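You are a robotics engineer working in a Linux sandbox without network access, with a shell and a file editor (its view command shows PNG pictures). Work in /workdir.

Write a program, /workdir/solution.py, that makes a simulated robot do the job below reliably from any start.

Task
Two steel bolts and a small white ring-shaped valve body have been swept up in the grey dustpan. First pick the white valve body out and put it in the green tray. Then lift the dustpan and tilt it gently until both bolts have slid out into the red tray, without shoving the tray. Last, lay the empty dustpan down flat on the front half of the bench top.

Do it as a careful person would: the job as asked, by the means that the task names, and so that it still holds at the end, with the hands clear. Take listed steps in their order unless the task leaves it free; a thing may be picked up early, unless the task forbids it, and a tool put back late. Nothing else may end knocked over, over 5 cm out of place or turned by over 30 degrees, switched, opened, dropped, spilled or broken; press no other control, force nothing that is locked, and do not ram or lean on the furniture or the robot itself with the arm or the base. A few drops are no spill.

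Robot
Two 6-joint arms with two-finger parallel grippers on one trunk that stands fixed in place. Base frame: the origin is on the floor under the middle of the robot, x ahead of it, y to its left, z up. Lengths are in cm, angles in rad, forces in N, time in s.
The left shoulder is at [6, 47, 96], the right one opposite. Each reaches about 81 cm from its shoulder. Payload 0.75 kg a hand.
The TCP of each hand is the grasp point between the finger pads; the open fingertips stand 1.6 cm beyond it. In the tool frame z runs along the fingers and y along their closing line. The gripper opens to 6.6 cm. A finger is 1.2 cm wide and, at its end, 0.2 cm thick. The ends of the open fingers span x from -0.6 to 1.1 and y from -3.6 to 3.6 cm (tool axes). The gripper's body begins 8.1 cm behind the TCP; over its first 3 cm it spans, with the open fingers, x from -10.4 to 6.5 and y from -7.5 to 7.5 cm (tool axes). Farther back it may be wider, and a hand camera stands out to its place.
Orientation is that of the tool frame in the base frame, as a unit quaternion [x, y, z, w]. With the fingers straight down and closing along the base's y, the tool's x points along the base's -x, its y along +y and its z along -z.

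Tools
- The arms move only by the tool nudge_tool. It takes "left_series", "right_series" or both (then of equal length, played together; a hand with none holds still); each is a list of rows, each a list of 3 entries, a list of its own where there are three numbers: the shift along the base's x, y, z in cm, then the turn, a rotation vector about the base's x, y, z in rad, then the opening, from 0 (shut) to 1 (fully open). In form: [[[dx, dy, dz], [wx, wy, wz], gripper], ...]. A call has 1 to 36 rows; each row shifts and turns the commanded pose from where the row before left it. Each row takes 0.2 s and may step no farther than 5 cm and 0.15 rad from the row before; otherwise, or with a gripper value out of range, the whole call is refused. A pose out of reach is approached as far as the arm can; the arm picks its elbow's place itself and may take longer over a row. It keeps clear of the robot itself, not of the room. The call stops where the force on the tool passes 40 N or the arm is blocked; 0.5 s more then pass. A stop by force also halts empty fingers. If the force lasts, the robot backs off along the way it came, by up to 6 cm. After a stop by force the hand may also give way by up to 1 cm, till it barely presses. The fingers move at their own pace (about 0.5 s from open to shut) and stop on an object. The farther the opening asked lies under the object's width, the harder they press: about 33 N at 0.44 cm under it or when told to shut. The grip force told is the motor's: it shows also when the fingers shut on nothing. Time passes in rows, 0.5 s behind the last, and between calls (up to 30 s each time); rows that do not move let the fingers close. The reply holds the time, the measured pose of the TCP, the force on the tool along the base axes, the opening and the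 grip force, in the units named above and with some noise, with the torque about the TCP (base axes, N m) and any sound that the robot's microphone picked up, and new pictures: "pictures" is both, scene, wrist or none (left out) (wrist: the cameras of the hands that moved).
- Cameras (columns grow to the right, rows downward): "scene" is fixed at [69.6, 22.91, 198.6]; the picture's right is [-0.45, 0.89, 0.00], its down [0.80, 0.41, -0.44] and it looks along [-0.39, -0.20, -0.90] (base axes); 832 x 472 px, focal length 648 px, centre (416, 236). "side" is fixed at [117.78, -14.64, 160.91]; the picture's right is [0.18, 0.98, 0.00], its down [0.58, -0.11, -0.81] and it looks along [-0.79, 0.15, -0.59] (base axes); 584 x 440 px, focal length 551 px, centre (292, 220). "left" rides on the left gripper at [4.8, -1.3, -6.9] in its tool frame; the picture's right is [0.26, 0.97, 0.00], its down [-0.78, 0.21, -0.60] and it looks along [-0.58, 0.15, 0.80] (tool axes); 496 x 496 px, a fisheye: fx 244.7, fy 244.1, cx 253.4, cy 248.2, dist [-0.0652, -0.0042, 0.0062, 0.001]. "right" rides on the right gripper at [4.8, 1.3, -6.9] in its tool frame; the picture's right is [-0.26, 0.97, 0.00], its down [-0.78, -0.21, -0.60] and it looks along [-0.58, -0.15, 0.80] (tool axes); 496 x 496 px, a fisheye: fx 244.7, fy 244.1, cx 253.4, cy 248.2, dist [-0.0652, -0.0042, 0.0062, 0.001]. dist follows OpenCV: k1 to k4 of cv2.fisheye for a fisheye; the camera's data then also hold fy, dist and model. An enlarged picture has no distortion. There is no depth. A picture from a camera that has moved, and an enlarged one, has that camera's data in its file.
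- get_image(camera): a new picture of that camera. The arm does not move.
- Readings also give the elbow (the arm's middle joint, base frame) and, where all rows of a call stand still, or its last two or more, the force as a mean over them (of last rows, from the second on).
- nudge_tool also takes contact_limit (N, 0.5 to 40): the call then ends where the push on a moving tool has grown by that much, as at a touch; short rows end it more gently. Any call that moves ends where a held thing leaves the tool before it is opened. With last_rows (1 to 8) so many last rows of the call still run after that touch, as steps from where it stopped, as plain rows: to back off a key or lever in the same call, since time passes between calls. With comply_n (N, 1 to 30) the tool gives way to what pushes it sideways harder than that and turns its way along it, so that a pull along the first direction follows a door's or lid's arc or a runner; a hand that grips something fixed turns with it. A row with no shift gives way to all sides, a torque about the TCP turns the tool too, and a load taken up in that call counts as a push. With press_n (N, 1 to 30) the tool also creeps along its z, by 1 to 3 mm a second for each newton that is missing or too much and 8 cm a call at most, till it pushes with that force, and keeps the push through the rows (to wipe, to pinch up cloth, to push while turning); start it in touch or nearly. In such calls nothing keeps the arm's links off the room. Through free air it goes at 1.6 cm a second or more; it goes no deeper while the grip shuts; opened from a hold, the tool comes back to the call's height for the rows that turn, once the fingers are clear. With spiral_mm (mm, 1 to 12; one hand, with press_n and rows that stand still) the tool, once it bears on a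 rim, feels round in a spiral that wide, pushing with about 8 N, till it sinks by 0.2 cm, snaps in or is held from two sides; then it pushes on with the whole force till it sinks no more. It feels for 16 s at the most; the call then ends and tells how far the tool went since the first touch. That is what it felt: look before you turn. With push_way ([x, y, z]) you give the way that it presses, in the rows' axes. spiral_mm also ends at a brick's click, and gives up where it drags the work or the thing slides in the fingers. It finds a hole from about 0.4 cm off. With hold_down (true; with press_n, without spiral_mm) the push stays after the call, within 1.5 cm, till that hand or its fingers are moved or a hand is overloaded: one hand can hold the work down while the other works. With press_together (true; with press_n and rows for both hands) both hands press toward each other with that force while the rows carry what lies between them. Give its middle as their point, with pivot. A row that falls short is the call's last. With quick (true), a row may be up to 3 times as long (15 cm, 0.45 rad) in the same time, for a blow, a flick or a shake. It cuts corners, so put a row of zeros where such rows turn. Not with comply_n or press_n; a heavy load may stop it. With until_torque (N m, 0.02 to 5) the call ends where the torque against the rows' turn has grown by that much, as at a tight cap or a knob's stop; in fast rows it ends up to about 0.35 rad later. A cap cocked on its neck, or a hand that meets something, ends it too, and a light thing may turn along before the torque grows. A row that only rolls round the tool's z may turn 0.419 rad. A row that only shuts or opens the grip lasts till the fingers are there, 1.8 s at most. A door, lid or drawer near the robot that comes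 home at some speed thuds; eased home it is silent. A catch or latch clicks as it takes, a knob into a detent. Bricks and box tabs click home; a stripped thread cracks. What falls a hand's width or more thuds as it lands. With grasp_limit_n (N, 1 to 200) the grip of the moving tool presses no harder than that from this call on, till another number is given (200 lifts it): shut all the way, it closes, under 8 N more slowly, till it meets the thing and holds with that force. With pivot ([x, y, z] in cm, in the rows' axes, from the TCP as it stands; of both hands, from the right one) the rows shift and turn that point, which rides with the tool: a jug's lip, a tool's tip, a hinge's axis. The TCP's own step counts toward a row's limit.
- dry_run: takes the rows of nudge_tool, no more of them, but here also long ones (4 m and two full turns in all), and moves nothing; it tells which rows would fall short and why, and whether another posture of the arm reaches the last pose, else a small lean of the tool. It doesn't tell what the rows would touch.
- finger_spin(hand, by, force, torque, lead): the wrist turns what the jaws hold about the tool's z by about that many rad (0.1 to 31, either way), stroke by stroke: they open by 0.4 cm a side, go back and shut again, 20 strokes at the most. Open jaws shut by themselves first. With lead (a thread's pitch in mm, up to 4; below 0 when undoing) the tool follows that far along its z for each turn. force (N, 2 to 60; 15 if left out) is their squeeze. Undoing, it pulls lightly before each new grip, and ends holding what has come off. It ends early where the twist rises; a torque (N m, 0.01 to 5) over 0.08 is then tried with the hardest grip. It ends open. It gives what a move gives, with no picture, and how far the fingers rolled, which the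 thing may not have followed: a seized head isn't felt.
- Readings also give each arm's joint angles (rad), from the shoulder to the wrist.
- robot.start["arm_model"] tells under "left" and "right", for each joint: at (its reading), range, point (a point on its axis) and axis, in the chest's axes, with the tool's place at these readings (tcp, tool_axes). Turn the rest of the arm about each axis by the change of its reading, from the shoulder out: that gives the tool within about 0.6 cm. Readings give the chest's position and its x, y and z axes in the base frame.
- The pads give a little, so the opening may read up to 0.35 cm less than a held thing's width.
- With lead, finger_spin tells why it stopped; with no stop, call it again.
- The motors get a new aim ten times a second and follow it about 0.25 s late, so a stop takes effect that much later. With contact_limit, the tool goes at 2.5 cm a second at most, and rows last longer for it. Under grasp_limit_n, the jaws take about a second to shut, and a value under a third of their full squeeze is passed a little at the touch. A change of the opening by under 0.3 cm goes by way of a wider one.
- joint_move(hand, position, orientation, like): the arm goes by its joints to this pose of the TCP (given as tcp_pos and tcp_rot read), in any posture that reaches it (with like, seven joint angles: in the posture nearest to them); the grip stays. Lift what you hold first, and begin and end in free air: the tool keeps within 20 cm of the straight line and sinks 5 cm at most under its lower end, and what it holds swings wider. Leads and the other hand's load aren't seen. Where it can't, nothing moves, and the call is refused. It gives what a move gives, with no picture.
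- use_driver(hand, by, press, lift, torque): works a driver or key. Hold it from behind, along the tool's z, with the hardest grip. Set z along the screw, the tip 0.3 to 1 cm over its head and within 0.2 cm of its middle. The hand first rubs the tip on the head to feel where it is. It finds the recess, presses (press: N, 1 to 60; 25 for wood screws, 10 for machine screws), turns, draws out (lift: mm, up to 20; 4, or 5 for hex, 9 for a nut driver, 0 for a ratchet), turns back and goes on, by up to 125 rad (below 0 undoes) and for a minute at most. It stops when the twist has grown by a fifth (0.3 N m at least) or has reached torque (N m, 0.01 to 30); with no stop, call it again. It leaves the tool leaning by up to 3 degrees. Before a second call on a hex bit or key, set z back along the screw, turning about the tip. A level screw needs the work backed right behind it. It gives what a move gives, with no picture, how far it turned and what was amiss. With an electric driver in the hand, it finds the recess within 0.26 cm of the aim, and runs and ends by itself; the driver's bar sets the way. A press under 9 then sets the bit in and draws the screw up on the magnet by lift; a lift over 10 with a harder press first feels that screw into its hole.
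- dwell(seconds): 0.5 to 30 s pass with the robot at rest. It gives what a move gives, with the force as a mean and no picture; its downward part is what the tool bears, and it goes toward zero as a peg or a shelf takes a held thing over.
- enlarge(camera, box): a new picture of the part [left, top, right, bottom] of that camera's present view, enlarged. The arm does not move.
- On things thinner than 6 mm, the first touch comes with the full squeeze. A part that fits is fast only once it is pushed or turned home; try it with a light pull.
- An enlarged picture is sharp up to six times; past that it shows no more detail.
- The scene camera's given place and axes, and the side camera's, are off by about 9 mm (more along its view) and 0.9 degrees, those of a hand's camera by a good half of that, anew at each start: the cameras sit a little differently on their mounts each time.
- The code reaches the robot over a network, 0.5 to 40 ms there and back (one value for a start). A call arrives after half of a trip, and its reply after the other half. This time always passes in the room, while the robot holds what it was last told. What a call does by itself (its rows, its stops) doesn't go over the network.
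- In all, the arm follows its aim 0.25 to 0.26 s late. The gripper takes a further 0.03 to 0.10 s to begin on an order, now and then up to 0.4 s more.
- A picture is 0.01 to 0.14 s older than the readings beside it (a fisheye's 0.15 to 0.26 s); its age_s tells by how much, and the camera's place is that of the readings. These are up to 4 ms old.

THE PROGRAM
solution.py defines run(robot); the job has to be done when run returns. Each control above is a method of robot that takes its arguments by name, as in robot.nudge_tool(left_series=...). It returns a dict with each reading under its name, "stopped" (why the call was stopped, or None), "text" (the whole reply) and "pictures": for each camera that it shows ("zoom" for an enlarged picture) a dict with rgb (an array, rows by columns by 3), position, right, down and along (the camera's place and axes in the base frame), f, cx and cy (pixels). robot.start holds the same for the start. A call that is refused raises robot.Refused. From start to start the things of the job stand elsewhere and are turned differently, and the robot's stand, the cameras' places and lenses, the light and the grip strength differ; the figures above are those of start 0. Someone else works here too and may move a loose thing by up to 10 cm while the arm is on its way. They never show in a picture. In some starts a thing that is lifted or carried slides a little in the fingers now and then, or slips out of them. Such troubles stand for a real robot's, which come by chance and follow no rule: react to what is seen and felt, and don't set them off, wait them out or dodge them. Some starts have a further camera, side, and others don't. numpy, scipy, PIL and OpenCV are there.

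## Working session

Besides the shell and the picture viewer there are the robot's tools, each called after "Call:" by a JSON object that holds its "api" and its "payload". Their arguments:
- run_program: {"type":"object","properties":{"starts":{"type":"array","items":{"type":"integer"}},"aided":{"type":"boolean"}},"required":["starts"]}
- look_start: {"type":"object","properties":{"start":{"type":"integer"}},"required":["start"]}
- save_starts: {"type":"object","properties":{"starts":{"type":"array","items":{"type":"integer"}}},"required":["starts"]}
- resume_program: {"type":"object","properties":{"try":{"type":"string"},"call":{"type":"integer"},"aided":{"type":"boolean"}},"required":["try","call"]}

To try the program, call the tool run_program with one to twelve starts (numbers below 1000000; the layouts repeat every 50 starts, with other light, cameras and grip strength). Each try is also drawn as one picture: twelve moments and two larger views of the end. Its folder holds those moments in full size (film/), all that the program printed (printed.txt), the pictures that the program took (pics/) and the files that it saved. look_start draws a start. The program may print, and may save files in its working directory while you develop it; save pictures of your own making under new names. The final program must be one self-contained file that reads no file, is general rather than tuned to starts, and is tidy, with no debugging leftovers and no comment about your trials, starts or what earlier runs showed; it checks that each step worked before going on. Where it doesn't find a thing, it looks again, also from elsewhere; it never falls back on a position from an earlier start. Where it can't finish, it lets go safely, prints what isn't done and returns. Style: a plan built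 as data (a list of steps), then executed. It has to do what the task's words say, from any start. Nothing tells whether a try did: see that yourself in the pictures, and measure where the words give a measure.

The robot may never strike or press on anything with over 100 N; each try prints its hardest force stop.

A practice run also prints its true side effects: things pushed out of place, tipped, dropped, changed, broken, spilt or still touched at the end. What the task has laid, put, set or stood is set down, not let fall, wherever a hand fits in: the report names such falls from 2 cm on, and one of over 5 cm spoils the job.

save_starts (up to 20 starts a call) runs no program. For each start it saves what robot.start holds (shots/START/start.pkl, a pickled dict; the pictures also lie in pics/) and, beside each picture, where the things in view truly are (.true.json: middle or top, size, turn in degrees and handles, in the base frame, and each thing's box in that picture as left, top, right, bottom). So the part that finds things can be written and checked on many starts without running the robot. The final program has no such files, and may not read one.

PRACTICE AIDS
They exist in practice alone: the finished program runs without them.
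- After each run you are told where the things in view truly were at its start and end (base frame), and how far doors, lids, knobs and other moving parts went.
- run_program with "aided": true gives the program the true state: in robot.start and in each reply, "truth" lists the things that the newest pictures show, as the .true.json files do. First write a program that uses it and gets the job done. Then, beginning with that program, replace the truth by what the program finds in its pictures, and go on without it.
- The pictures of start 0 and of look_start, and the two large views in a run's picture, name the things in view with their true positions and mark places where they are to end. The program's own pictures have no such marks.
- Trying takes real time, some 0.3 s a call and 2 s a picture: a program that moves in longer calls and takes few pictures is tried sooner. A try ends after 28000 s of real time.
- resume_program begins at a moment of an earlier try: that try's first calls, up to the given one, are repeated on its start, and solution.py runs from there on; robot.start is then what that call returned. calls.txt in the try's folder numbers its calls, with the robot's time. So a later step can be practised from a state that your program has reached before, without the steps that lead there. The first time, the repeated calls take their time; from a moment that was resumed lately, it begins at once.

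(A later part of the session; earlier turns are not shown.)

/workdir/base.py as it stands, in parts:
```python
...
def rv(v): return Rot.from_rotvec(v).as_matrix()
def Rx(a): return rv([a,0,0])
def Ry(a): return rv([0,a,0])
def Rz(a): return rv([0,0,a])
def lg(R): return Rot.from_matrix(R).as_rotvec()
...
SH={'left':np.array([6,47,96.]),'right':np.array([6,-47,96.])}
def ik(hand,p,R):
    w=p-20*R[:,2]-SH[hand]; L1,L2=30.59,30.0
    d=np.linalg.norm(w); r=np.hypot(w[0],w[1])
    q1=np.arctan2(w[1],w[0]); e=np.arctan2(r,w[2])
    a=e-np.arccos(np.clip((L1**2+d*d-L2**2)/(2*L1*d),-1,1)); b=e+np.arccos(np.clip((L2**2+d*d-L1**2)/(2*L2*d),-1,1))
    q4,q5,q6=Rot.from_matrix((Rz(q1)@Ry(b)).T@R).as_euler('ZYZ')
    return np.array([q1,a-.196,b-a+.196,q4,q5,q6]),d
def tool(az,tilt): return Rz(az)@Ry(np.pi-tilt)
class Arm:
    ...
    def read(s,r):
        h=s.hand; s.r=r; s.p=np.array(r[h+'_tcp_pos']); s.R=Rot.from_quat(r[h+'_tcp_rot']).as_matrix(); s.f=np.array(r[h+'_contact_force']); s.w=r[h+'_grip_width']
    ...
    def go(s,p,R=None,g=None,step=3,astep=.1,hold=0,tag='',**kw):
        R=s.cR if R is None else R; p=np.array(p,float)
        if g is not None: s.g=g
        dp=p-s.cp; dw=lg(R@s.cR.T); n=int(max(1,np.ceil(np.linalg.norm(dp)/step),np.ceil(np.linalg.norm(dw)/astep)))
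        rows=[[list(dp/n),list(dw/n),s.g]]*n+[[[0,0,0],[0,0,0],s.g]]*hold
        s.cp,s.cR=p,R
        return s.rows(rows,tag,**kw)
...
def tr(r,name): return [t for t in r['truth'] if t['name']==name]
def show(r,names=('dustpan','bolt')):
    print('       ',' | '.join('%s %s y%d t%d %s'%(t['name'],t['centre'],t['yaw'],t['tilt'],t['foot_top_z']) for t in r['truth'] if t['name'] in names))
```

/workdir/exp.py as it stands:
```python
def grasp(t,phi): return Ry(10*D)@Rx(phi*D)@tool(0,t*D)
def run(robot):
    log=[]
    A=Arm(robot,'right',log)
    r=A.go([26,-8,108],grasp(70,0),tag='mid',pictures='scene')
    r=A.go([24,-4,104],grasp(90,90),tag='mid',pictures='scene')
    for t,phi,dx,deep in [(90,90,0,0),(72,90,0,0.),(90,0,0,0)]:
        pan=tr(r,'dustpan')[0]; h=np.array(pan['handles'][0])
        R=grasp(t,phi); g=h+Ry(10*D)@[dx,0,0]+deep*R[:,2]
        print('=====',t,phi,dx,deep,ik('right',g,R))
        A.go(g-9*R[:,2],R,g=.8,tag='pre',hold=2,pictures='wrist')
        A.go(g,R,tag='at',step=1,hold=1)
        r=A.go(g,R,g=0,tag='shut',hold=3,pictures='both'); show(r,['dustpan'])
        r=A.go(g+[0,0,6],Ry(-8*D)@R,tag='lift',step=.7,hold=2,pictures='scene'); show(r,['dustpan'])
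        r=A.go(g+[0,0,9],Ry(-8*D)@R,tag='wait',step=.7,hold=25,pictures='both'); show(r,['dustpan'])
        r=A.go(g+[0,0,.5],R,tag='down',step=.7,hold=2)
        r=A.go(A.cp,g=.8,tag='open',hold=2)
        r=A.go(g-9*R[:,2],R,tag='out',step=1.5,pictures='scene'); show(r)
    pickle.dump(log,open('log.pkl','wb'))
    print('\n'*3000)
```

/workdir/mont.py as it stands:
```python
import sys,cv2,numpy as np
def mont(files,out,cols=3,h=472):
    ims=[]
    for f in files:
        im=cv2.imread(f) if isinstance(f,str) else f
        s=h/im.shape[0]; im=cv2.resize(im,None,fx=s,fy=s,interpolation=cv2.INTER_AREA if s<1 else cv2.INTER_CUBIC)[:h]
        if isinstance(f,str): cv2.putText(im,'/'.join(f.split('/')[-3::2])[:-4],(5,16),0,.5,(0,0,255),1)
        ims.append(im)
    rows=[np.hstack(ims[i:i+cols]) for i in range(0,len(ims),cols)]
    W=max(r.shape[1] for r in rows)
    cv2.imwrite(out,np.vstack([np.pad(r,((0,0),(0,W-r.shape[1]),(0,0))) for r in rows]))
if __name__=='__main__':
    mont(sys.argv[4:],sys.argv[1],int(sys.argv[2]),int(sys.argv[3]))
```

```bash
cd /workdir; R=$(ls -d runs/* | tail -1); grep -v " pre \| out \| open \|^$" $R/printed.txt | cut -c1-170; cd $R/pics; python3 ../../../mont.py /workdir/pics/a.png 3 380 $(ls *_right.png | tail -9) $(ls *_scene.png | sed -n '4p;6p')
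```

```text
   3.0 mid p [ 25.94  -8.38 108.53] err [-0.06 -0.38  0.53] [0.17 0.16 0.63] F [-0.2  2.9  6.3] T [-0.2, 0.07, -0.25] w 6.6 0.1  []
   6.1 mid p [ 24.5   -5.78 105.37] err [ 0.5  -1.78  1.37] [-28.08   4.92   9.5 ] F [  1.4 -15.8  -1. ] T [0.06, 0.37, 0.37] w 6.6 0.1  []
===== 90 90 0 0 (array([ 1.43,  0.68,  1.59, -1.52,  1.35, -2.46]), np.float64(46.44511095717778))
  10.1 at p [ 32.91  -5.36 103.19] err [ 0.81 -4.36 10.29] [-28.57   5.05   9.31] F [-3.  -8.   1.8] T [-0.08, -0.06, -0.43] w 5.31 0.2  []
  11.8 shut p [ 33.    -5.29 103.12] err [ 0.9  -4.29 10.22] [-28.32   5.28   9.52] F [ -2.9 -11.4  -0.6] T [0.01, -0.06, 0.11] w 0.0 25.6  []
        dustpan [43.9, -1.0, 91.2] y0 t0 [88.0, 94.4]
  14.6 lift p [ 33.34  -4.7  107.6 ] err [ 1.24 -3.7   8.7 ] [-30.91   6.07   5.65] F [ 0.7 -1.1 -7.1] T [0.1, 0.29, 0.3] w 0.0 25.9  []
        dustpan [43.9, -1.0, 91.2] y0 t0 [88.0, 94.4]
  21.1 wait p [ 33.34  -4.56 110.63] err [ 1.24 -3.56  8.73] [-31.02   5.6    5.77] F [ 1.6  5.3 -5.2] T [0.11, 0.19, 0.21] w 0.0 26.0  []
        dustpan [43.9, -1.0, 91.2] y0 t0 [88.0, 94.4]
  24.7 down p [ 33.14  -4.99 104.34] err [ 1.04 -3.99 10.94] [-28.02   4.74   9.43] F [-0.3  2.9  5.3] T [-0.16, -0.32, -0.33] w 0.0 26.0  []
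        dustpan [43.9, -1.0, 91.2] y0 t0 [88.0, 94.4] | bolt [47.7, 2.0, 89.2] y-90 t0 [88.4, 90.1] | bolt [47.7, -4.0, 89.2] y-90 t0 [88.4, 90.1]
===== 72 90 0 0.0 (array([ 1.39,  0.54,  1.87, -1.85,  1.12, -2.22]), np.float64(40.49606956682879))
  31.2 at p [ 32.65  -2.88 103.34] err [ 0.55 -1.88 10.44] [-31.85   0.38  -5.67] F [ -4.6 -16.9  -0.7] T [-0.04, -0.04, -0.4] w 5.28 0.0  []
  33.0 shut p [ 32.68  -2.73 103.33] err [ 0.58 -1.73 10.43] [-31.79   0.15  -5.44] F [ -2.6 -16.4   0.2] T [0.02, 0.09, 0.11] w 0.0 26.2  []
        dustpan [43.9, -1.0, 91.2] y0 t0 [88.0, 94.4]
  35.7 lift p [ 33.07  -2.37 107.54] err [ 0.97 -1.37  8.64] [-32.59   0.46  -9.74] F [ 0.3 -2.6 -8. ] T [0.14, 0.27, 0.29] w 0.0 26.1  []
        dustpan [43.9, -1.0, 91.2] y0 t0 [88.0, 94.4]
  42.3 wait p [ 33.08  -2.1  110.68] err [ 0.98 -1.1   8.78] [-32.41   0.02  -9.63] F [ 1.4  2.8 -6. ] T [0.02, -0.02, 0.34] w 0.0 25.9  []
        dustpan [43.9, -1.0, 91.2] y0 t0 [88.0, 94.4]
  45.8 down p [ 32.72  -2.62 104.55] err [ 0.62 -1.62 11.15] [-31.    -0.22  -5.67] F [-1.5 -1.1  3.8] T [-0.04, -0.21, -0.24] w 0.0 26.0  []
        dustpan [43.9, -1.0, 91.2] y0 t0 [88.0, 94.4] | bolt [47.7, 2.0, 89.2] y-90 t0 [88.4, 90.1] | bolt [47.7, -4.0, 89.2] y-90 t0 [88.4, 90.1]
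===== 90 0 0 0 (array([ 1.43,  0.68,  1.59, -1.52,  1.35,  2.25]), np.float64(46.44511095717778))
  55.8 at p [ 32.89  -2.78 103.34] err [ 0.79 -1.78 10.44] [-30.42 -10.25  -3.85] F [ -3.9 -18.2   0.9] T [0.0, -0.06, -0.46] w 5.31 0.0  []
  57.5 shut p [ 32.89  -2.66 103.38] err [ 0.79 -1.66 10.48] [-30.39 -10.5   -3.68] F [ -2.4 -11.9   2.6] T [0.01, 0.12, -0.02] w 0.0 25.7  []
        dustpan [43.9, -1.0, 91.2] y0 t0 [88.0, 94.4]
  60.2 lift p [ 32.91  -2.13 107.4 ] err [ 0.81 -1.13  8.5 ] [-31.69  -9.75  -7.17] F [-0.1 -2.4 -7.7] T [0.04, 0.34, 0.33] w 0.0 25.6  []
        dustpan [43.9, -1.0, 91.2] y0 t0 [88.0, 94.4]
  66.8 wait p [ 32.99  -2.04 110.74] err [ 0.89 -1.04  8.84] [-31.38  -9.92  -7.51] F [-1.2  0.6 -7. ] T [0.09, -0.02, -0.37] w 0.0 25.5  []
        dustpan [43.9, -1.0, 91.2] y0 t0 [88.0, 94.4]
  70.3 down p [ 33.11  -2.76 104.24] err [ 1.01 -1.76 10.84] [-30.03 -10.67  -4.13] F [ 0.5 -1.9  4.3] T [-0.05, -0.29, -0.29] w 0.0 25.4  []
        dustpan [43.9, -1.0, 91.2] y0 t0 [88.0, 94.4] | bolt [47.7, 2.0, 89.2] y-90 t0 [88.4, 90.1] | bolt [47.7, -4.0, 89.2] y-90 t0 [88.4, 90.1]
```

View /workdir/pics/a.png

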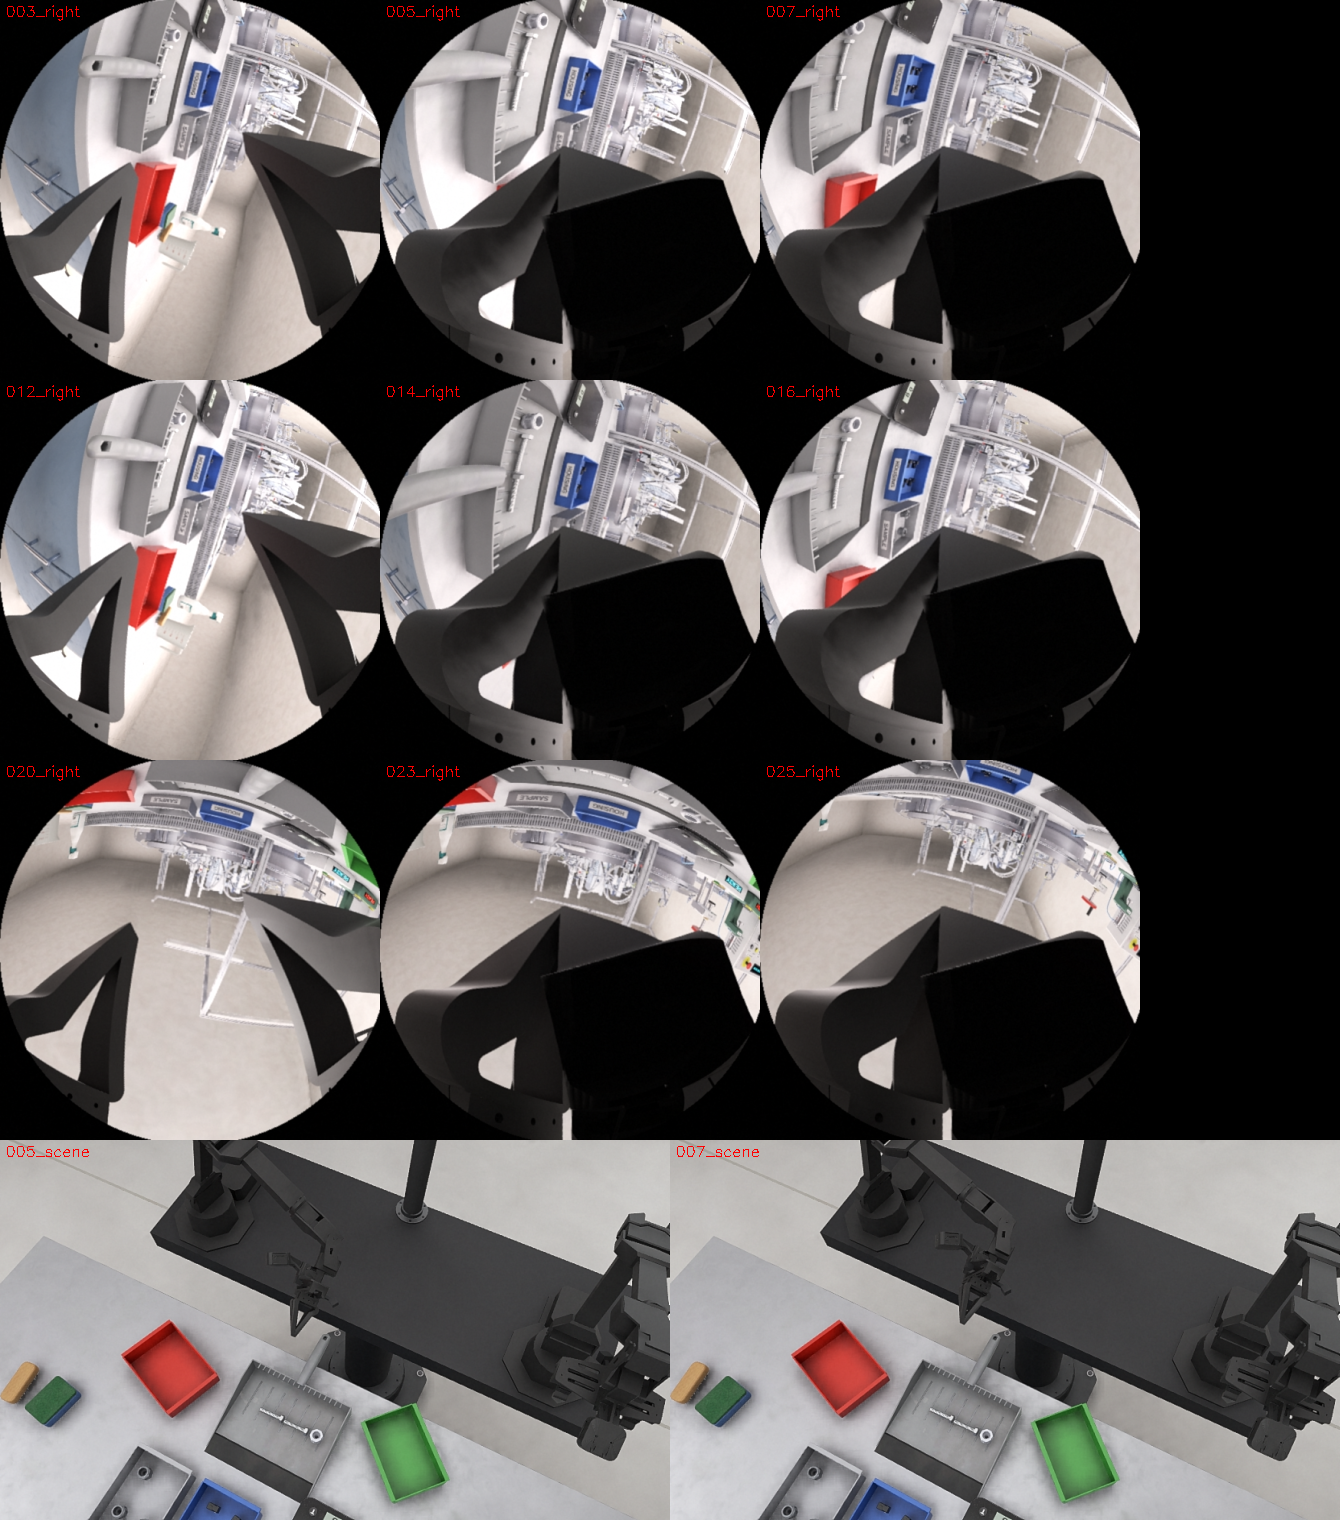

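```bash
cd /workdir; python3 -c "
import pickle
l=pickle.load(open('runs/006_start0/log.pkl','rb'))
print('\n'.join(x for x in l[1][1]['text'].split('\n') if not x.startswith('left')))
"; cat >> base.py <<'E'
def jm(s,p,R,tag='jm'):
    q,d=ik(s.hand,np.array(p,float),R); m=1 if s.hand=='right' else -1
    r=s.robot.joint_move(hand=s.hand,position=list(map(float,p)),orientation=list(Rot.from_matrix(R).as_quat()),like=[m*q[0],q[1],0,q[2],m*q[3],q[4],m*q[5]])
    s.read(r); s.cp,s.cR=np.array(p,float),R; s.log.append((tag,r))
    print('%6.1f'%r['t'],tag,'p',s.p,'err',s.p-s.cp,lg(s.R@s.cR.T)/D,q,r[s.hand+'_joint angles'],r['stopped'])
    return r
Arm.jm=jm
E
sed -i "s/    r=A.go(\[26,-8,108\].*/    r=robot.start/; s/    r=A.go(\[24,-4,104\].*//; s/        A.go(g-9\*R\[:,2\],R,g=.8,tag='pre'/        A.jm(g-9*R[:,2]+[0,0,12],R); A.go(g-9*R[:,2],R,g=.8,tag='pre'/; s/tag='out',step=1.5,pictures='scene'); show(r)/tag='out',step=1.5,pictures='scene'); show(r); A.go(A.cp+[0,0,12],tag='out')/" exp.py; cat base.py exp.py > solution.py
```

```text
t: 6.1
right_tcp_pos: [24.5, -5.78, 105.37]
right_tcp_rot: [0.388, 0.697, 0.322, 0.51]
right_contact_force: [1.4, -15.8, -1.0]
right_wrist_torque: [0.06, 0.37, 0.37]
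right_grip_width: 6.6
right_finger_force: 0.1
right_joint angles: [1.588, 0.246, 0.0, 1.768, -1.335, 1.421, 3.063]
right_elbow: [5.81, -33.89, 123.69]
right hand out of reach, approached as far as the arm can: row 13 (row 13: joint 6 at its end (1 is at the shoulder); short by 0.4 cm and 0.087 rad)
right joints allow a turn about the tool's z of: [0.0, -6.109]
chest position: [0.0, -0.01, 96.01]
chest axes: [[1.0, 0.0, 0.0], [0.0, 1.0, 0.0], [0.0, 0.0, 1.0]]
```

Call:
{"api": "run_program", "payload": {"starts": [0], "aided": true}}

```text
start 0: the program ran to its end; ended at 79 s after 30 calls; force stops 0; side effects: none; picture: runs/007_start0/film.png
truly, at the start (base frame, cm): valve body middle [47.7, 7.0, 89.5], turned -90.0 degrees; passed tray middle [42.6, 24.7, 90.0], turned -133.0 degrees; dustpan middle [43.9, -1.0, 91.2], turned 0.0 degrees; scrap tray middle [49.0, -29.0, 90.2], turned -21.0 degrees; bolt middle [47.7, 2.0, 89.2], turned -90.0 degrees; bolt middle [47.7, -4.0, 89.2], turned -90.0 degrees; bench top top [55.0, 15.0, 88.0], turned -90.0 degrees
truly, at the end (base frame, cm): valve body middle [46.5, 7.1, 89.5], turned -90.0 degrees; passed tray middle [42.6, 24.7, 90.0], turned -133.0 degrees; dustpan middle [42.8, -0.8, 91.2], turned 0.0 degrees; scrap tray middle [49.0, -29.0, 90.2], turned -21.0 degrees; bolt middle [46.5, 2.0, 89.2], turned -90.0 degrees; bolt middle [46.5, -4.0, 89.2], turned -90.0 degrees; bench top top [55.0, 15.0, 88.0], turned -90.0 degrees; kitchen scale tare button middle [61.7, 13.0, 89.9], slid to -0.0 (shut 0.0, open 0.2)
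truly, parts that move: kitchen scale tare button slides from 0 (shut) to 2 (open) mm: -0 at the start, -0 to -0 on the way, -0 at the end
```

```bash
cd /workdir; R=$(ls -d runs/* | tail -1); grep -v " pre \| out \| open \|^$" $R/printed.txt | cut -c1-190; cd $R/pics; python3 ../../../mont.py /workdir/pics/a.png 3 380 $(ls *_right.png | tail -9)
```

```text
===== 90 90 0 0 (array([ 1.43,  0.68,  1.59, -1.52,  1.35, -2.46]), np.float64(46.44511095717778))
   3.6 jm p [ 23.36  -1.12 106.18] err [ 0.12 -0.12 -0.28] [ 0.22  0.5  -0.77] [ 1.62  0.44  1.5  -1.39  1.56 -2.77] [1.62, 0.44, 0.0, 1.497, -1.379, 1.562, -2.766] None
   8.0 at p [31.94 -1.31 92.47] err [-0.16 -0.31 -0.43] [-0.8   0.21  0.07] F [ -4.5 -16.3   6.1] T [-0.06, -0.25, -0.4] w 5.31 1.0  []
   9.6 shut p [32.47 -1.01 93.75] err [ 0.37 -0.01  0.85] [-1.   -1.62  0.43] F [  0.2 -16.   12.3] T [-0.2, -0.54, 0.67] w 2.28 33.7  []
        dustpan [44.7, -0.9, 91.2] y-1 t1 [87.8, 94.7]
  12.3 lift p [32.27 -1.22 95.45] err [ 0.17 -0.22 -3.45] [-3.22  1.78 -0.4 ] F [  2.3   9.6 -11.7] T [0.11, 0.92, 0.22] w 2.15 33.2  []
        dustpan [44.6, -1.0, 92.3] y0 t3 [88.0, 96.5]
  18.9 wait p [32.2  -1.19 98.34] err [ 0.1  -0.19 -3.56] [-4.13  1.67 -0.27] F [  1.3   2.8 -12.4] T [-0.1, 0.62, 0.15] w 2.21 33.0  []
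        dustpan [44.5, -1.0, 94.3] y0 t7 [88.5, 100.1]
  22.4 down p [31.98 -0.91 93.85] err [-0.12  0.09  0.45] [-1.   -0.94  0.43] F [-3.3  2.8  7.6] T [-0.36, -1.22, -0.67] w 2.28 32.9  []
        dustpan [43.3, -0.8, 91.2] y-1 t0 [88.0, 94.4] | bolt [47.0, 2.0, 89.2] y-91 t0 [88.4, 90.1] | bolt [46.9, -4.0, 89.2] y-91 t0 [88.4, 90.1]
===== 72 90 0 0.0 (array([ 1.41,  0.55,  1.86, -1.83,  1.13, -2.23]), np.float64(40.76913535646597))
  28.0 jm p [ 22.86  -3.03 104.83] err [-0.11  0.35 -1.56] [-1.82  0.24 -0.21] [ 1.62  0.18  1.9  -1.56  1.25 -2.6 ] [1.62, 0.222, 0.0, 1.895, -1.55, 1.257, -2.599] None
  32.3 at p [31.08 -0.95 92.35] err [-0.32 -0.35 -0.55] [-0.65  0.18 -0.22] F [ -4.6 -15.    6.3] T [0.11, -0.23, -0.35] w 5.31 1.1  []
  33.8 shut p [31.46 -0.65 93.65] err [ 0.06 -0.05  0.75] [-0.5  -1.72  0.04] F [-1.7 -7.4 11.9] T [-0.07, -0.79, -0.09] w 2.31 33.0  []
        dustpan [43.4, -0.7, 91.2] y-2 t1 [87.9, 94.6]
  36.6 lift p [31.51 -0.84 95.88] err [ 0.11 -0.24 -3.02] [-2.42  1.85 -0.4 ] F [  3.3  11.5 -11.6] T [-0.09, 1.01, 0.21] w 2.15 33.5  []
        dustpan [43.5, -0.8, 92.7] y-1 t4 [88.2, 97.1]
  43.1 wait p [31.48 -0.92 98.63] err [ 0.08 -0.32 -3.27] [-2.96  1.65 -0.39] F [  0.    4.5 -12.4] T [-0.03, 0.38, -0.23] w 2.21 33.3  []
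        dustpan [43.3, -0.8, 94.8] y-1 t7 [89.0, 100.5]
  46.7 down p [31.26 -0.45 93.74] err [-0.14  0.15  0.34] [-1.5  -1.36  0.54] F [-3.4  0.1  6.2] T [-0.03, -1.46, -0.49] w 2.28 32.3  []
        dustpan [42.9, -0.3, 91.2] y-1 t0 [88.0, 94.4] | bolt [46.6, 2.5, 89.2] y-91 t0 [88.4, 90.1] | bolt [46.5, -3.5, 89.2] y-90 t0 [88.4, 90.1]
===== 90 0 0 0 (array([ 1.46,  0.69,  1.56, -1.5 ,  1.37,  2.23]), np.float64(47.10106021054189))
  55.9 jm p [ 22.27  -0.32 105.8 ] err [ 0.13 -0.12 -0.66] [-0.97  0.14  0.08] [ 1.65  0.46  1.46 -1.38  1.58  1.93] [1.644, 0.468, 0.0, 1.47, -1.377, 1.576, 1.927] None
  60.4 at p [30.89 -0.46 92.27] err [-0.11 -0.26 -0.63] [-0.98  0.39 -0.08] F [ -2.5 -11.8   5. ] T [-0.09, -0.16, -0.41] w 5.28 0.0  []
  61.9 shut p [30.91 -0.39 92.27] err [-0.09 -0.19 -0.63] [-0.9   0.39 -0.  ] F [ -3.1 -13.9   5.5] T [0.07, 0.33, 0.05] w 2.01 33.4  []
        dustpan [42.9, -0.8, 91.2] y1 t0 [88.0, 94.4]
  64.7 lift p [31.13 -0.47 95.65] err [ 0.13 -0.27 -3.25] [-3.08  1.81 -0.27] F [  1.9   4.4 -11. ] T [0.2, 0.77, 0.24] w 2.05 32.8  []
        dustpan [43.1, -1.0, 93.4] y0 t6 [88.0, 98.8]
  71.2 wait p [31.13 -0.23 98.93] err [ 0.13 -0.03 -2.97] [-3.    1.4  -0.35] F [  0.9   0.  -10.1] T [0.07, 0.42, 0.2] w 1.98 32.8  []
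        dustpan [42.8, -0.7, 95.2] y0 t14 [88.0, 102.5]
  74.8 down p [30.84 -0.28 92.91] err [-0.16 -0.08 -0.49] [-0.82  0.3  -0.09] F [-1.4 -2.2  3.1] T [-0.12, -0.44, -0.23] w 1.98 32.6  []
        dustpan [42.8, -0.8, 91.2] y0 t0 [88.0, 94.4] | bolt [46.5, 2.0, 89.2] y-90 t0 [88.4, 90.1] | bolt [46.5, -4.0, 89.2] y-90 t0 [88.4, 90.1]
```

View /workdir/pics/a.png

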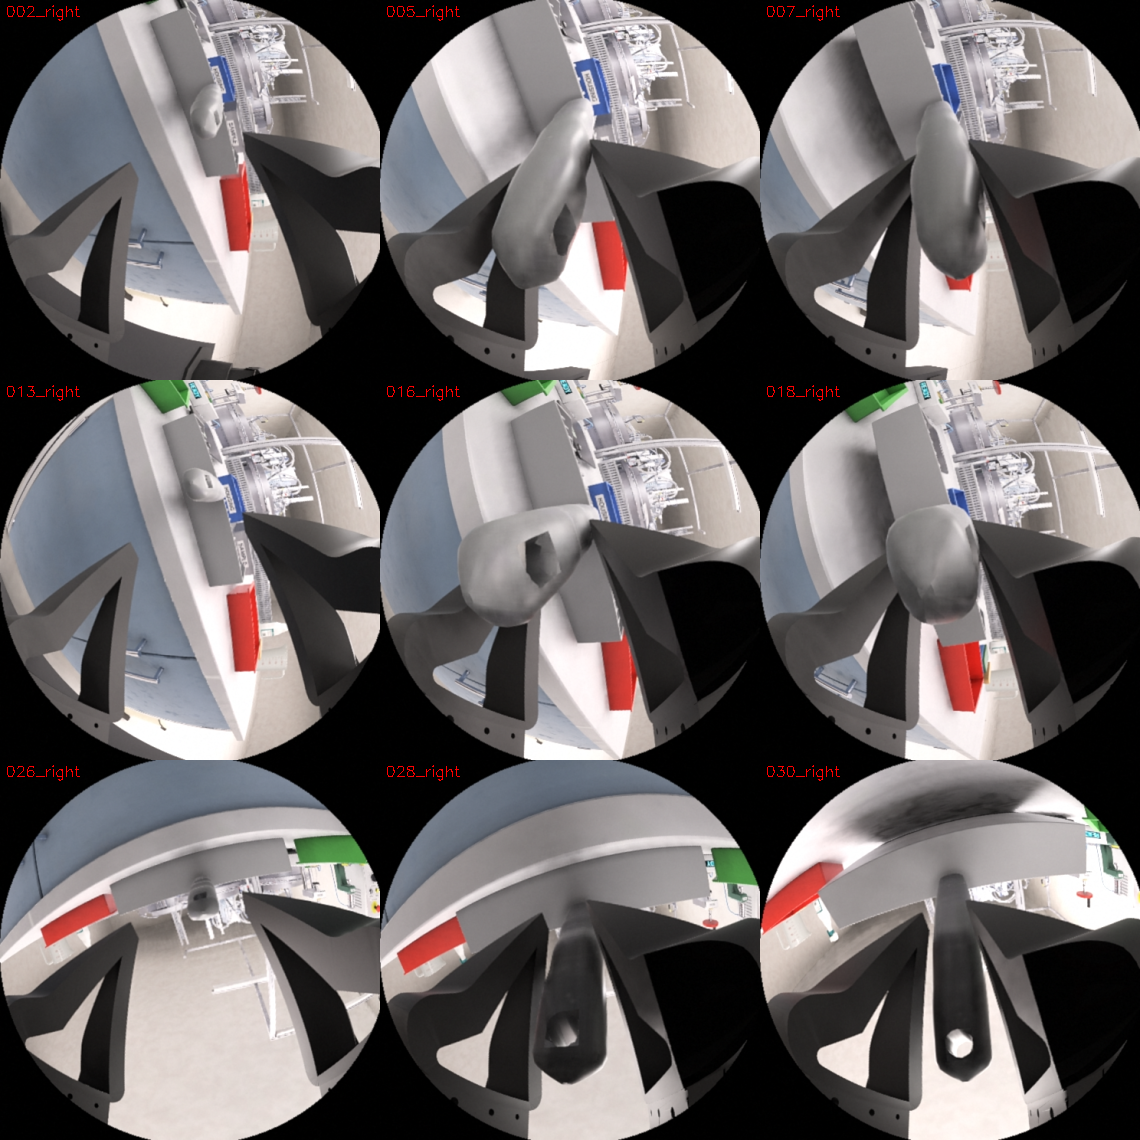

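```bash
cd /workdir; cat > lay.py <<'E'
import pickle,json,glob,os,numpy as np
def truth(i):
    th={}
    for f in sorted(glob.glob(f'/workdir/shots/{i}/pics/*.true.json')):
        for t in json.load(open(f))['things']:
            if t['name']=='valve body' and t['size'][2]>2.4: continue
            th[t['name']]=t
    return th
def start(i): return pickle.load(open(f'/workdir/shots/{i}/start.pkl','rb'))
E
cat > kin.py <<'E'
from base import *; from lay import *
import warnings; warnings.simplefilter('ignore')
def margin(p,R,flip):
    q,d=ik('right',p,R)
    if flip: q[3]+=np.pi*(1 if q[3]<0 else -1); q[5]+=np.pi*(1 if q[5]<0 else -1); q[4]=-q[4]
    lo=np.array([-3.05,-1.815,.035,-3.05,-1.83,-3.05]);hi=np.array([3.05,1.22,3.1,3.05,2.2,3.05])
    w=p-20*R[:,2]-SH['right']
    m=np.r_[np.minimum(q-lo,hi-q),abs(q[4])-.1,(60-d)/10,(np.hypot(*w[:2])-10)/20]
    return m.min(),m.argmin(),q
def grasp(side,skew): return Ry(-2*D)@Rz(skew*D)@Rx(side*90*D)@tool(0,90*D)
H=np.array([-6.95,0,4.9])
for side,skew,flip in [(1,18,0),(1,18,1),(1,10,1),(-1,0,0),(-1,15,0)]:
  for cs in (-1,1):
    G=grasp(side,skew); out=[];ys=[];gm=[]
    for i in range(40):
        th=truth(i); o=np.array(th['dustpan']['handles'][0])-H; c=np.r_[th['scrap tray']['centre'][:2],92.5]
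        gm.append(min(margin(o+H+dd,G,flip)[0] for dd in ([0,0,0],-9*G[:,2],[0,0,8])))
        best=[]
        for yaw in range(-80,31,5):
            ms=[]
            for tilt,up in((-5,3),(15,1),(36,0)):
                dr=cs*50*D; Rp=Rz(yaw*D)@rv(np.array([-np.sin(dr),np.cos(dr),0])*tilt*D)
                ms.append(margin(c+[0,0,up]+Rp@(H-[23,cs*13,0]),Rp@G,flip)[0])
            best.append((min(ms),yaw))
        b=max(best); out.append(b[0]); ys.append(min([y for m,y in best if m>min(.3,b[0]-.01)],key=abs))
    print(side,skew,flip,'corner',cs,'grasp',round(min(gm),2),'worst',np.sort(out)[:6],'yaws',sorted(ys)[::4])
E
python3 kin.py
python3 - <<'E'
from lay import *
import cv2
for cam in ('right','left'):
    M=np.stack([start(i)['pictures'][cam]['rgb'].max(2)<70 for i in range(40)]).mean(0)
    print(cam,[(start(i)['pictures'][cam]['f'],start(i)['pictures'][cam]['cx']) for i in range(0,40,8)])
    cv2.imwrite(f'pics/f_{cam}.png',(M*255).astype(np.uint8))
E
python3 mont.py pics/a.png 2 496 pics/f_right.png pics/f_left.png
```

```text
1 18 0 corner -1 grasp 0.35 worst [0.27 0.41 0.43 0.44 0.46 0.47] yaws [-55, -20, -15, -10, -10, -10, -5, -5, 0, 0]
1 18 0 corner 1 grasp 0.35 worst [0.01 0.11 0.15 0.18 0.21 0.22] yaws [-15, 10, 15, 15, 20, 20, 25, 25, 30, 30]
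1 18 1 corner -1 grasp 0.2 worst [-0.1   0.04  0.06  0.07  0.1   0.11] yaws [-55, -15, -15, -10, -5, -5, -5, 0, 0, 0]
1 18 1 corner 1 grasp 0.2 worst [-0.36 -0.25 -0.22 -0.19 -0.15 -0.14] yaws [-30, -20, -20, -5, 10, 10, 15, 20, 25, 30]
1 10 1 corner -1 grasp 0.14 worst [-0.17 -0.03  0.    0.    0.04  0.05] yaws [-50, -10, -10, -5, -5, 0, 0, 0, 0, 5]
1 10 1 corner 1 grasp 0.14 worst [-0.31 -0.27 -0.17 -0.14 -0.09 -0.09] yaws [-10, 10, 15, 15, 20, 20, 25, 25, 30, 30]
-1 0 0 corner -1 grasp 0.15 worst [0.13 0.26 0.3  0.3  0.33 0.34] yaws [-45, -10, -10, -5, -5, -5, 0, 0, 0, 0]
-1 0 0 corner 1 grasp 0.15 worst [0.04 0.08 0.13 0.13 0.15 0.17] yaws [-25, -20, -15, -10, 10, 20, 25, 30, 30, 30]
-1 15 0 corner -1 grasp 0.32 worst [0.24 0.38 0.41 0.41 0.44 0.44] yaws [-55, -20, -15, -10, -10, -10, -5, -5, 0, 0]
-1 15 0 corner 1 grasp 0.32 worst [0.02 0.1  0.17 0.18 0.2  0.24] yaws [-30, -25, -25, -15, 10, 15, 20, 25, 25, 30]
right [(244.7, 253.4), (244.7, 253.4), (244.7, 253.4), (244.7, 253.4), (244.7, 253.4)]
left [(244.7, 253.4), (244.7, 253.4), (244.7, 253.4), (244.7, 253.4), (244.7, 253.4)]
```

View /workdir/pics/a.png

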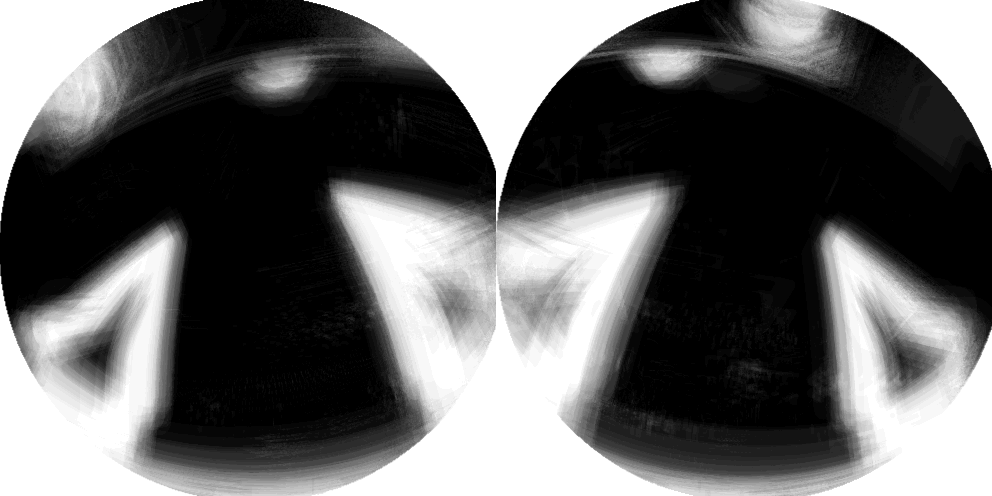

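```bash
cd /workdir; cat >> base.py <<'E'
def zoom(robot,log,c,rad,tag):
    P=robot.start['pictures']['scene']; M=np.array([P['right'],P['down'],P['along']]); Y=M@(np.array(c)-P['position'])
    u=Y[:2]/Y[2]*P['f']+[P['cx'],P['cy']]; k=rad/Y[2]*P['f']
    r=robot.enlarge(camera='scene',box=[int(max(0,u[0]-k)),int(max(0,u[1]-k)),int(min(832,u[0]+k)),int(min(472,u[1]+k))]); log.append((tag,r)); return r
def settle(s,p,R,n=1,**kw):
    for k in range(n): r=s.go(s.cp+(np.array(p)-s.p),R@s.R.T@s.cR,hold=1,**kw)
    return r
Arm.to=settle
E
cat > exp.py <<'E'
H=np.array([-6.95,0,4.9])
def grasp(side,skew,pitch): return Ry(pitch*D)@Rz(skew*D)@Rx(side*90*D)@tool(0,90*D)
def run(robot):
    log=[]
    try: job(robot,log)
    finally:
        pickle.dump((robot.start,log),open('log.pkl','wb')); print('\n'*3000)
def job(robot,log):
    L=Arm(robot,'left',log); A=Arm(robot,'right',log); s=robot.start
    v=np.array(tr(s,'valve body')[0]['centre']); gt=np.array(tr(s,'passed tray')[0]['centre']); rt=np.array(tr(s,'scrap tray')[0]['centre']); h=np.array(tr(s,'dustpan')[0]['handles'][0])
    G=grasp(-1,12,-2); g=h+[.8,0,1.1]
    A.jm(g-9*G[:,2]+[0,-15,12],G)
    zoom(robot,log,h+[12,0,-3],22,'z0')
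    az=np.arctan2(v[1]-47,v[0]-6); R=tool(az,22*D)@Rz(az+20*D)
    print(R,ik('left',v,R))
    L.go(v-16*R[:,2],R,tag='hover',hold=2,pictures='wrist')
    L.to(v-7*R[:,2],R,tag='hover2',pictures='wrist')
    log.append(('zw',robot.enlarge(camera='left',box=[130,80,380,330])))
    L.to(v-3.5*R[:,2]+[0,0,1],R,tag='hover3',step=1,pictures='wrist')
    L.to(v+[0,0,1.6],R,tag='at',step=.7,pictures='wrist')
    r=L.go(L.cp,g=0,hold=3,tag='shut',pictures='wrist'); show(r,['valve body','bolt'])
    r=L.to(v+[0,0,9],R,tag='up',step=1,pictures='wrist'); show(r,['valve body'])
    r=L.to(np.r_[gt[:2],v[2]+9],R,tag='over',step=2,pictures='both'); show(r,['valve body'])
    r=L.to(np.r_[gt[:2],v[2]+1.6],R,tag='down',step=1,pictures='wrist'); show(r,['valve body'])
    r=L.go(L.cp,g=.7,hold=2,tag='open')
    r=L.to(np.r_[gt[:2],v[2]+12],R,tag='up',step=2,pictures='wrist'); show(r,['valve body'])
    L.go([30,47,112],tool(0,0),tag='home')
    A.go(g-9*G[:,2]+[0,0,7],G,tag='pre0',hold=2,pictures='wrist')
    A.to(g-9*G[:,2],G,tag='pre',pictures='wrist')
    A.to(g,G,tag='at',step=1,pictures='wrist')
    r=A.go(A.cp,g=0,tag='shut',hold=3,pictures='both'); show(r,['dustpan'])
    G=grasp(-1,12,-3.3)
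    r=A.go(A.cp+[-.5,0,6],Ry(-6*D)@A.cR,tag='lift',step=.7,hold=2,pictures='scene'); show(r,['dustpan'])
    r=A.to(g+[0,0,7],Ry(-3*D)@G,tag='lift',step=.7,pictures='both'); show(r,['dustpan'])
    zoom(robot,log,h+[12,0,4],22,'z1')
    def pose(pitch,roll,z,yaw=-12):
        Rp=Rz(yaw*D)@rv([roll*D,pitch*D,0]); return np.r_[rt[:2],z+1.4]+Rp@(H+[.8,0,0]-[22.5,-12.5,0]),Rp@G
    r=A.to(*pose(-3,0,96.5),tag='over',step=1.5,pictures='both'); show(r)
    for pitch,roll,z in [(3,8,96),(6,14,95),(7,17,95),(8,20,94.5),(9,23,94.5),(13,23,94),(17,21,93.5),(21,19,93),(25,17,93),(29,16,93),(33,16,93)]:
        r=A.to(*pose(pitch,roll,z),tag='tilt %d %d'%(pitch,roll),step=.6,astep=.02,pictures='wrist')
        show(zoom(robot,log,np.r_[rt[:2],96]+[-8,9,0],25,'zt'))
    r=A.to(*pose(-3,0,97.5),tag='back',step=1.5,astep=.05,pictures='both'); show(r)
    r=A.to(g+[0,0,7],G,tag='back',step=1.5,pictures='both'); show(r)
    zoom(robot,log,rt,14,'zr')
E
cat base.py exp.py > solution.py
```

```text
(no output)
```

Call:
{"api": "run_program", "payload": {"starts": [0], "aided": true}}

```text
start 0: the program ran to its end; ended at 66 s after 47 calls; force stops 0; side effects: dustpan is still touched; picture: runs/008_start0/film.png
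truly, at the start (base frame, cm): valve body middle [47.7, 7.0, 89.5], turned -90.0 degrees; passed tray middle [42.6, 24.7, 90.0], turned -133.0 degrees; dustpan middle [43.9, -1.0, 91.2], turned 0.0 degrees; scrap tray middle [49.0, -29.0, 90.2], turned -21.0 degrees; bolt middle [47.7, 2.0, 89.2], turned -90.0 degrees; bolt middle [47.7, -4.0, 89.2], turned -90.0 degrees; bench top top [55.0, 15.0, 88.0], turned -90.0 degrees
truly, at the end (base frame, cm): valve body middle [42.5, 24.5, 89.4], turned -91.0 degrees; passed tray middle [42.6, 24.7, 90.0], turned -133.0 degrees; dustpan middle [43.8, -6.2, 98.5], turned -27.0 degrees; scrap tray middle [49.1, -29.2, 90.2], turned -20.0 degrees; bolt middle [48.8, -34.0, 88.8], turned 37.0 degrees; bolt middle [47.9, -40.9, 88.7], turned 8.0 degrees; bench top top [55.0, 15.0, 88.0], turned -90.0 degrees; kitchen scale tare button middle [61.3, 13.6, 89.9], slid to -0.0 (shut 0.0, open 0.2); connector housing middle [69.8, -4.8, 89.1], turned -87.0 degrees; connector housing middle [69.8, 1.0, 89.1], turned -99.0 degrees; valve body middle [70.5, -21.0, 89.5], turned -73.0 degrees; housing tray middle [75.0, -2.0, 90.2], turned -90.0 degrees; connector housing middle [74.8, 1.0, 89.1], turned -82.0 degrees; kitchen scale middle [70.0, 19.0, 88.9], turned -90.0 degrees
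truly, parts that move: kitchen scale tare button slides from 0 (shut) to 2 (open) mm: -0 at the start, -0 to -0 on the way, -0 at the end; seal test button slides from 0 (shut) to 4 (open) mm: -0 at the start, -0 to -0 on the way, -0 at the end; sealing pad slides from 0 (shut) to 4 (open) mm: -0 at the start, -0 to -0 on the way, -0 at the end; pressure plate slides from 0 (shut) to 52 (open) mm: 0 at the start, 0 to 0 on the way, 0 at the end
```

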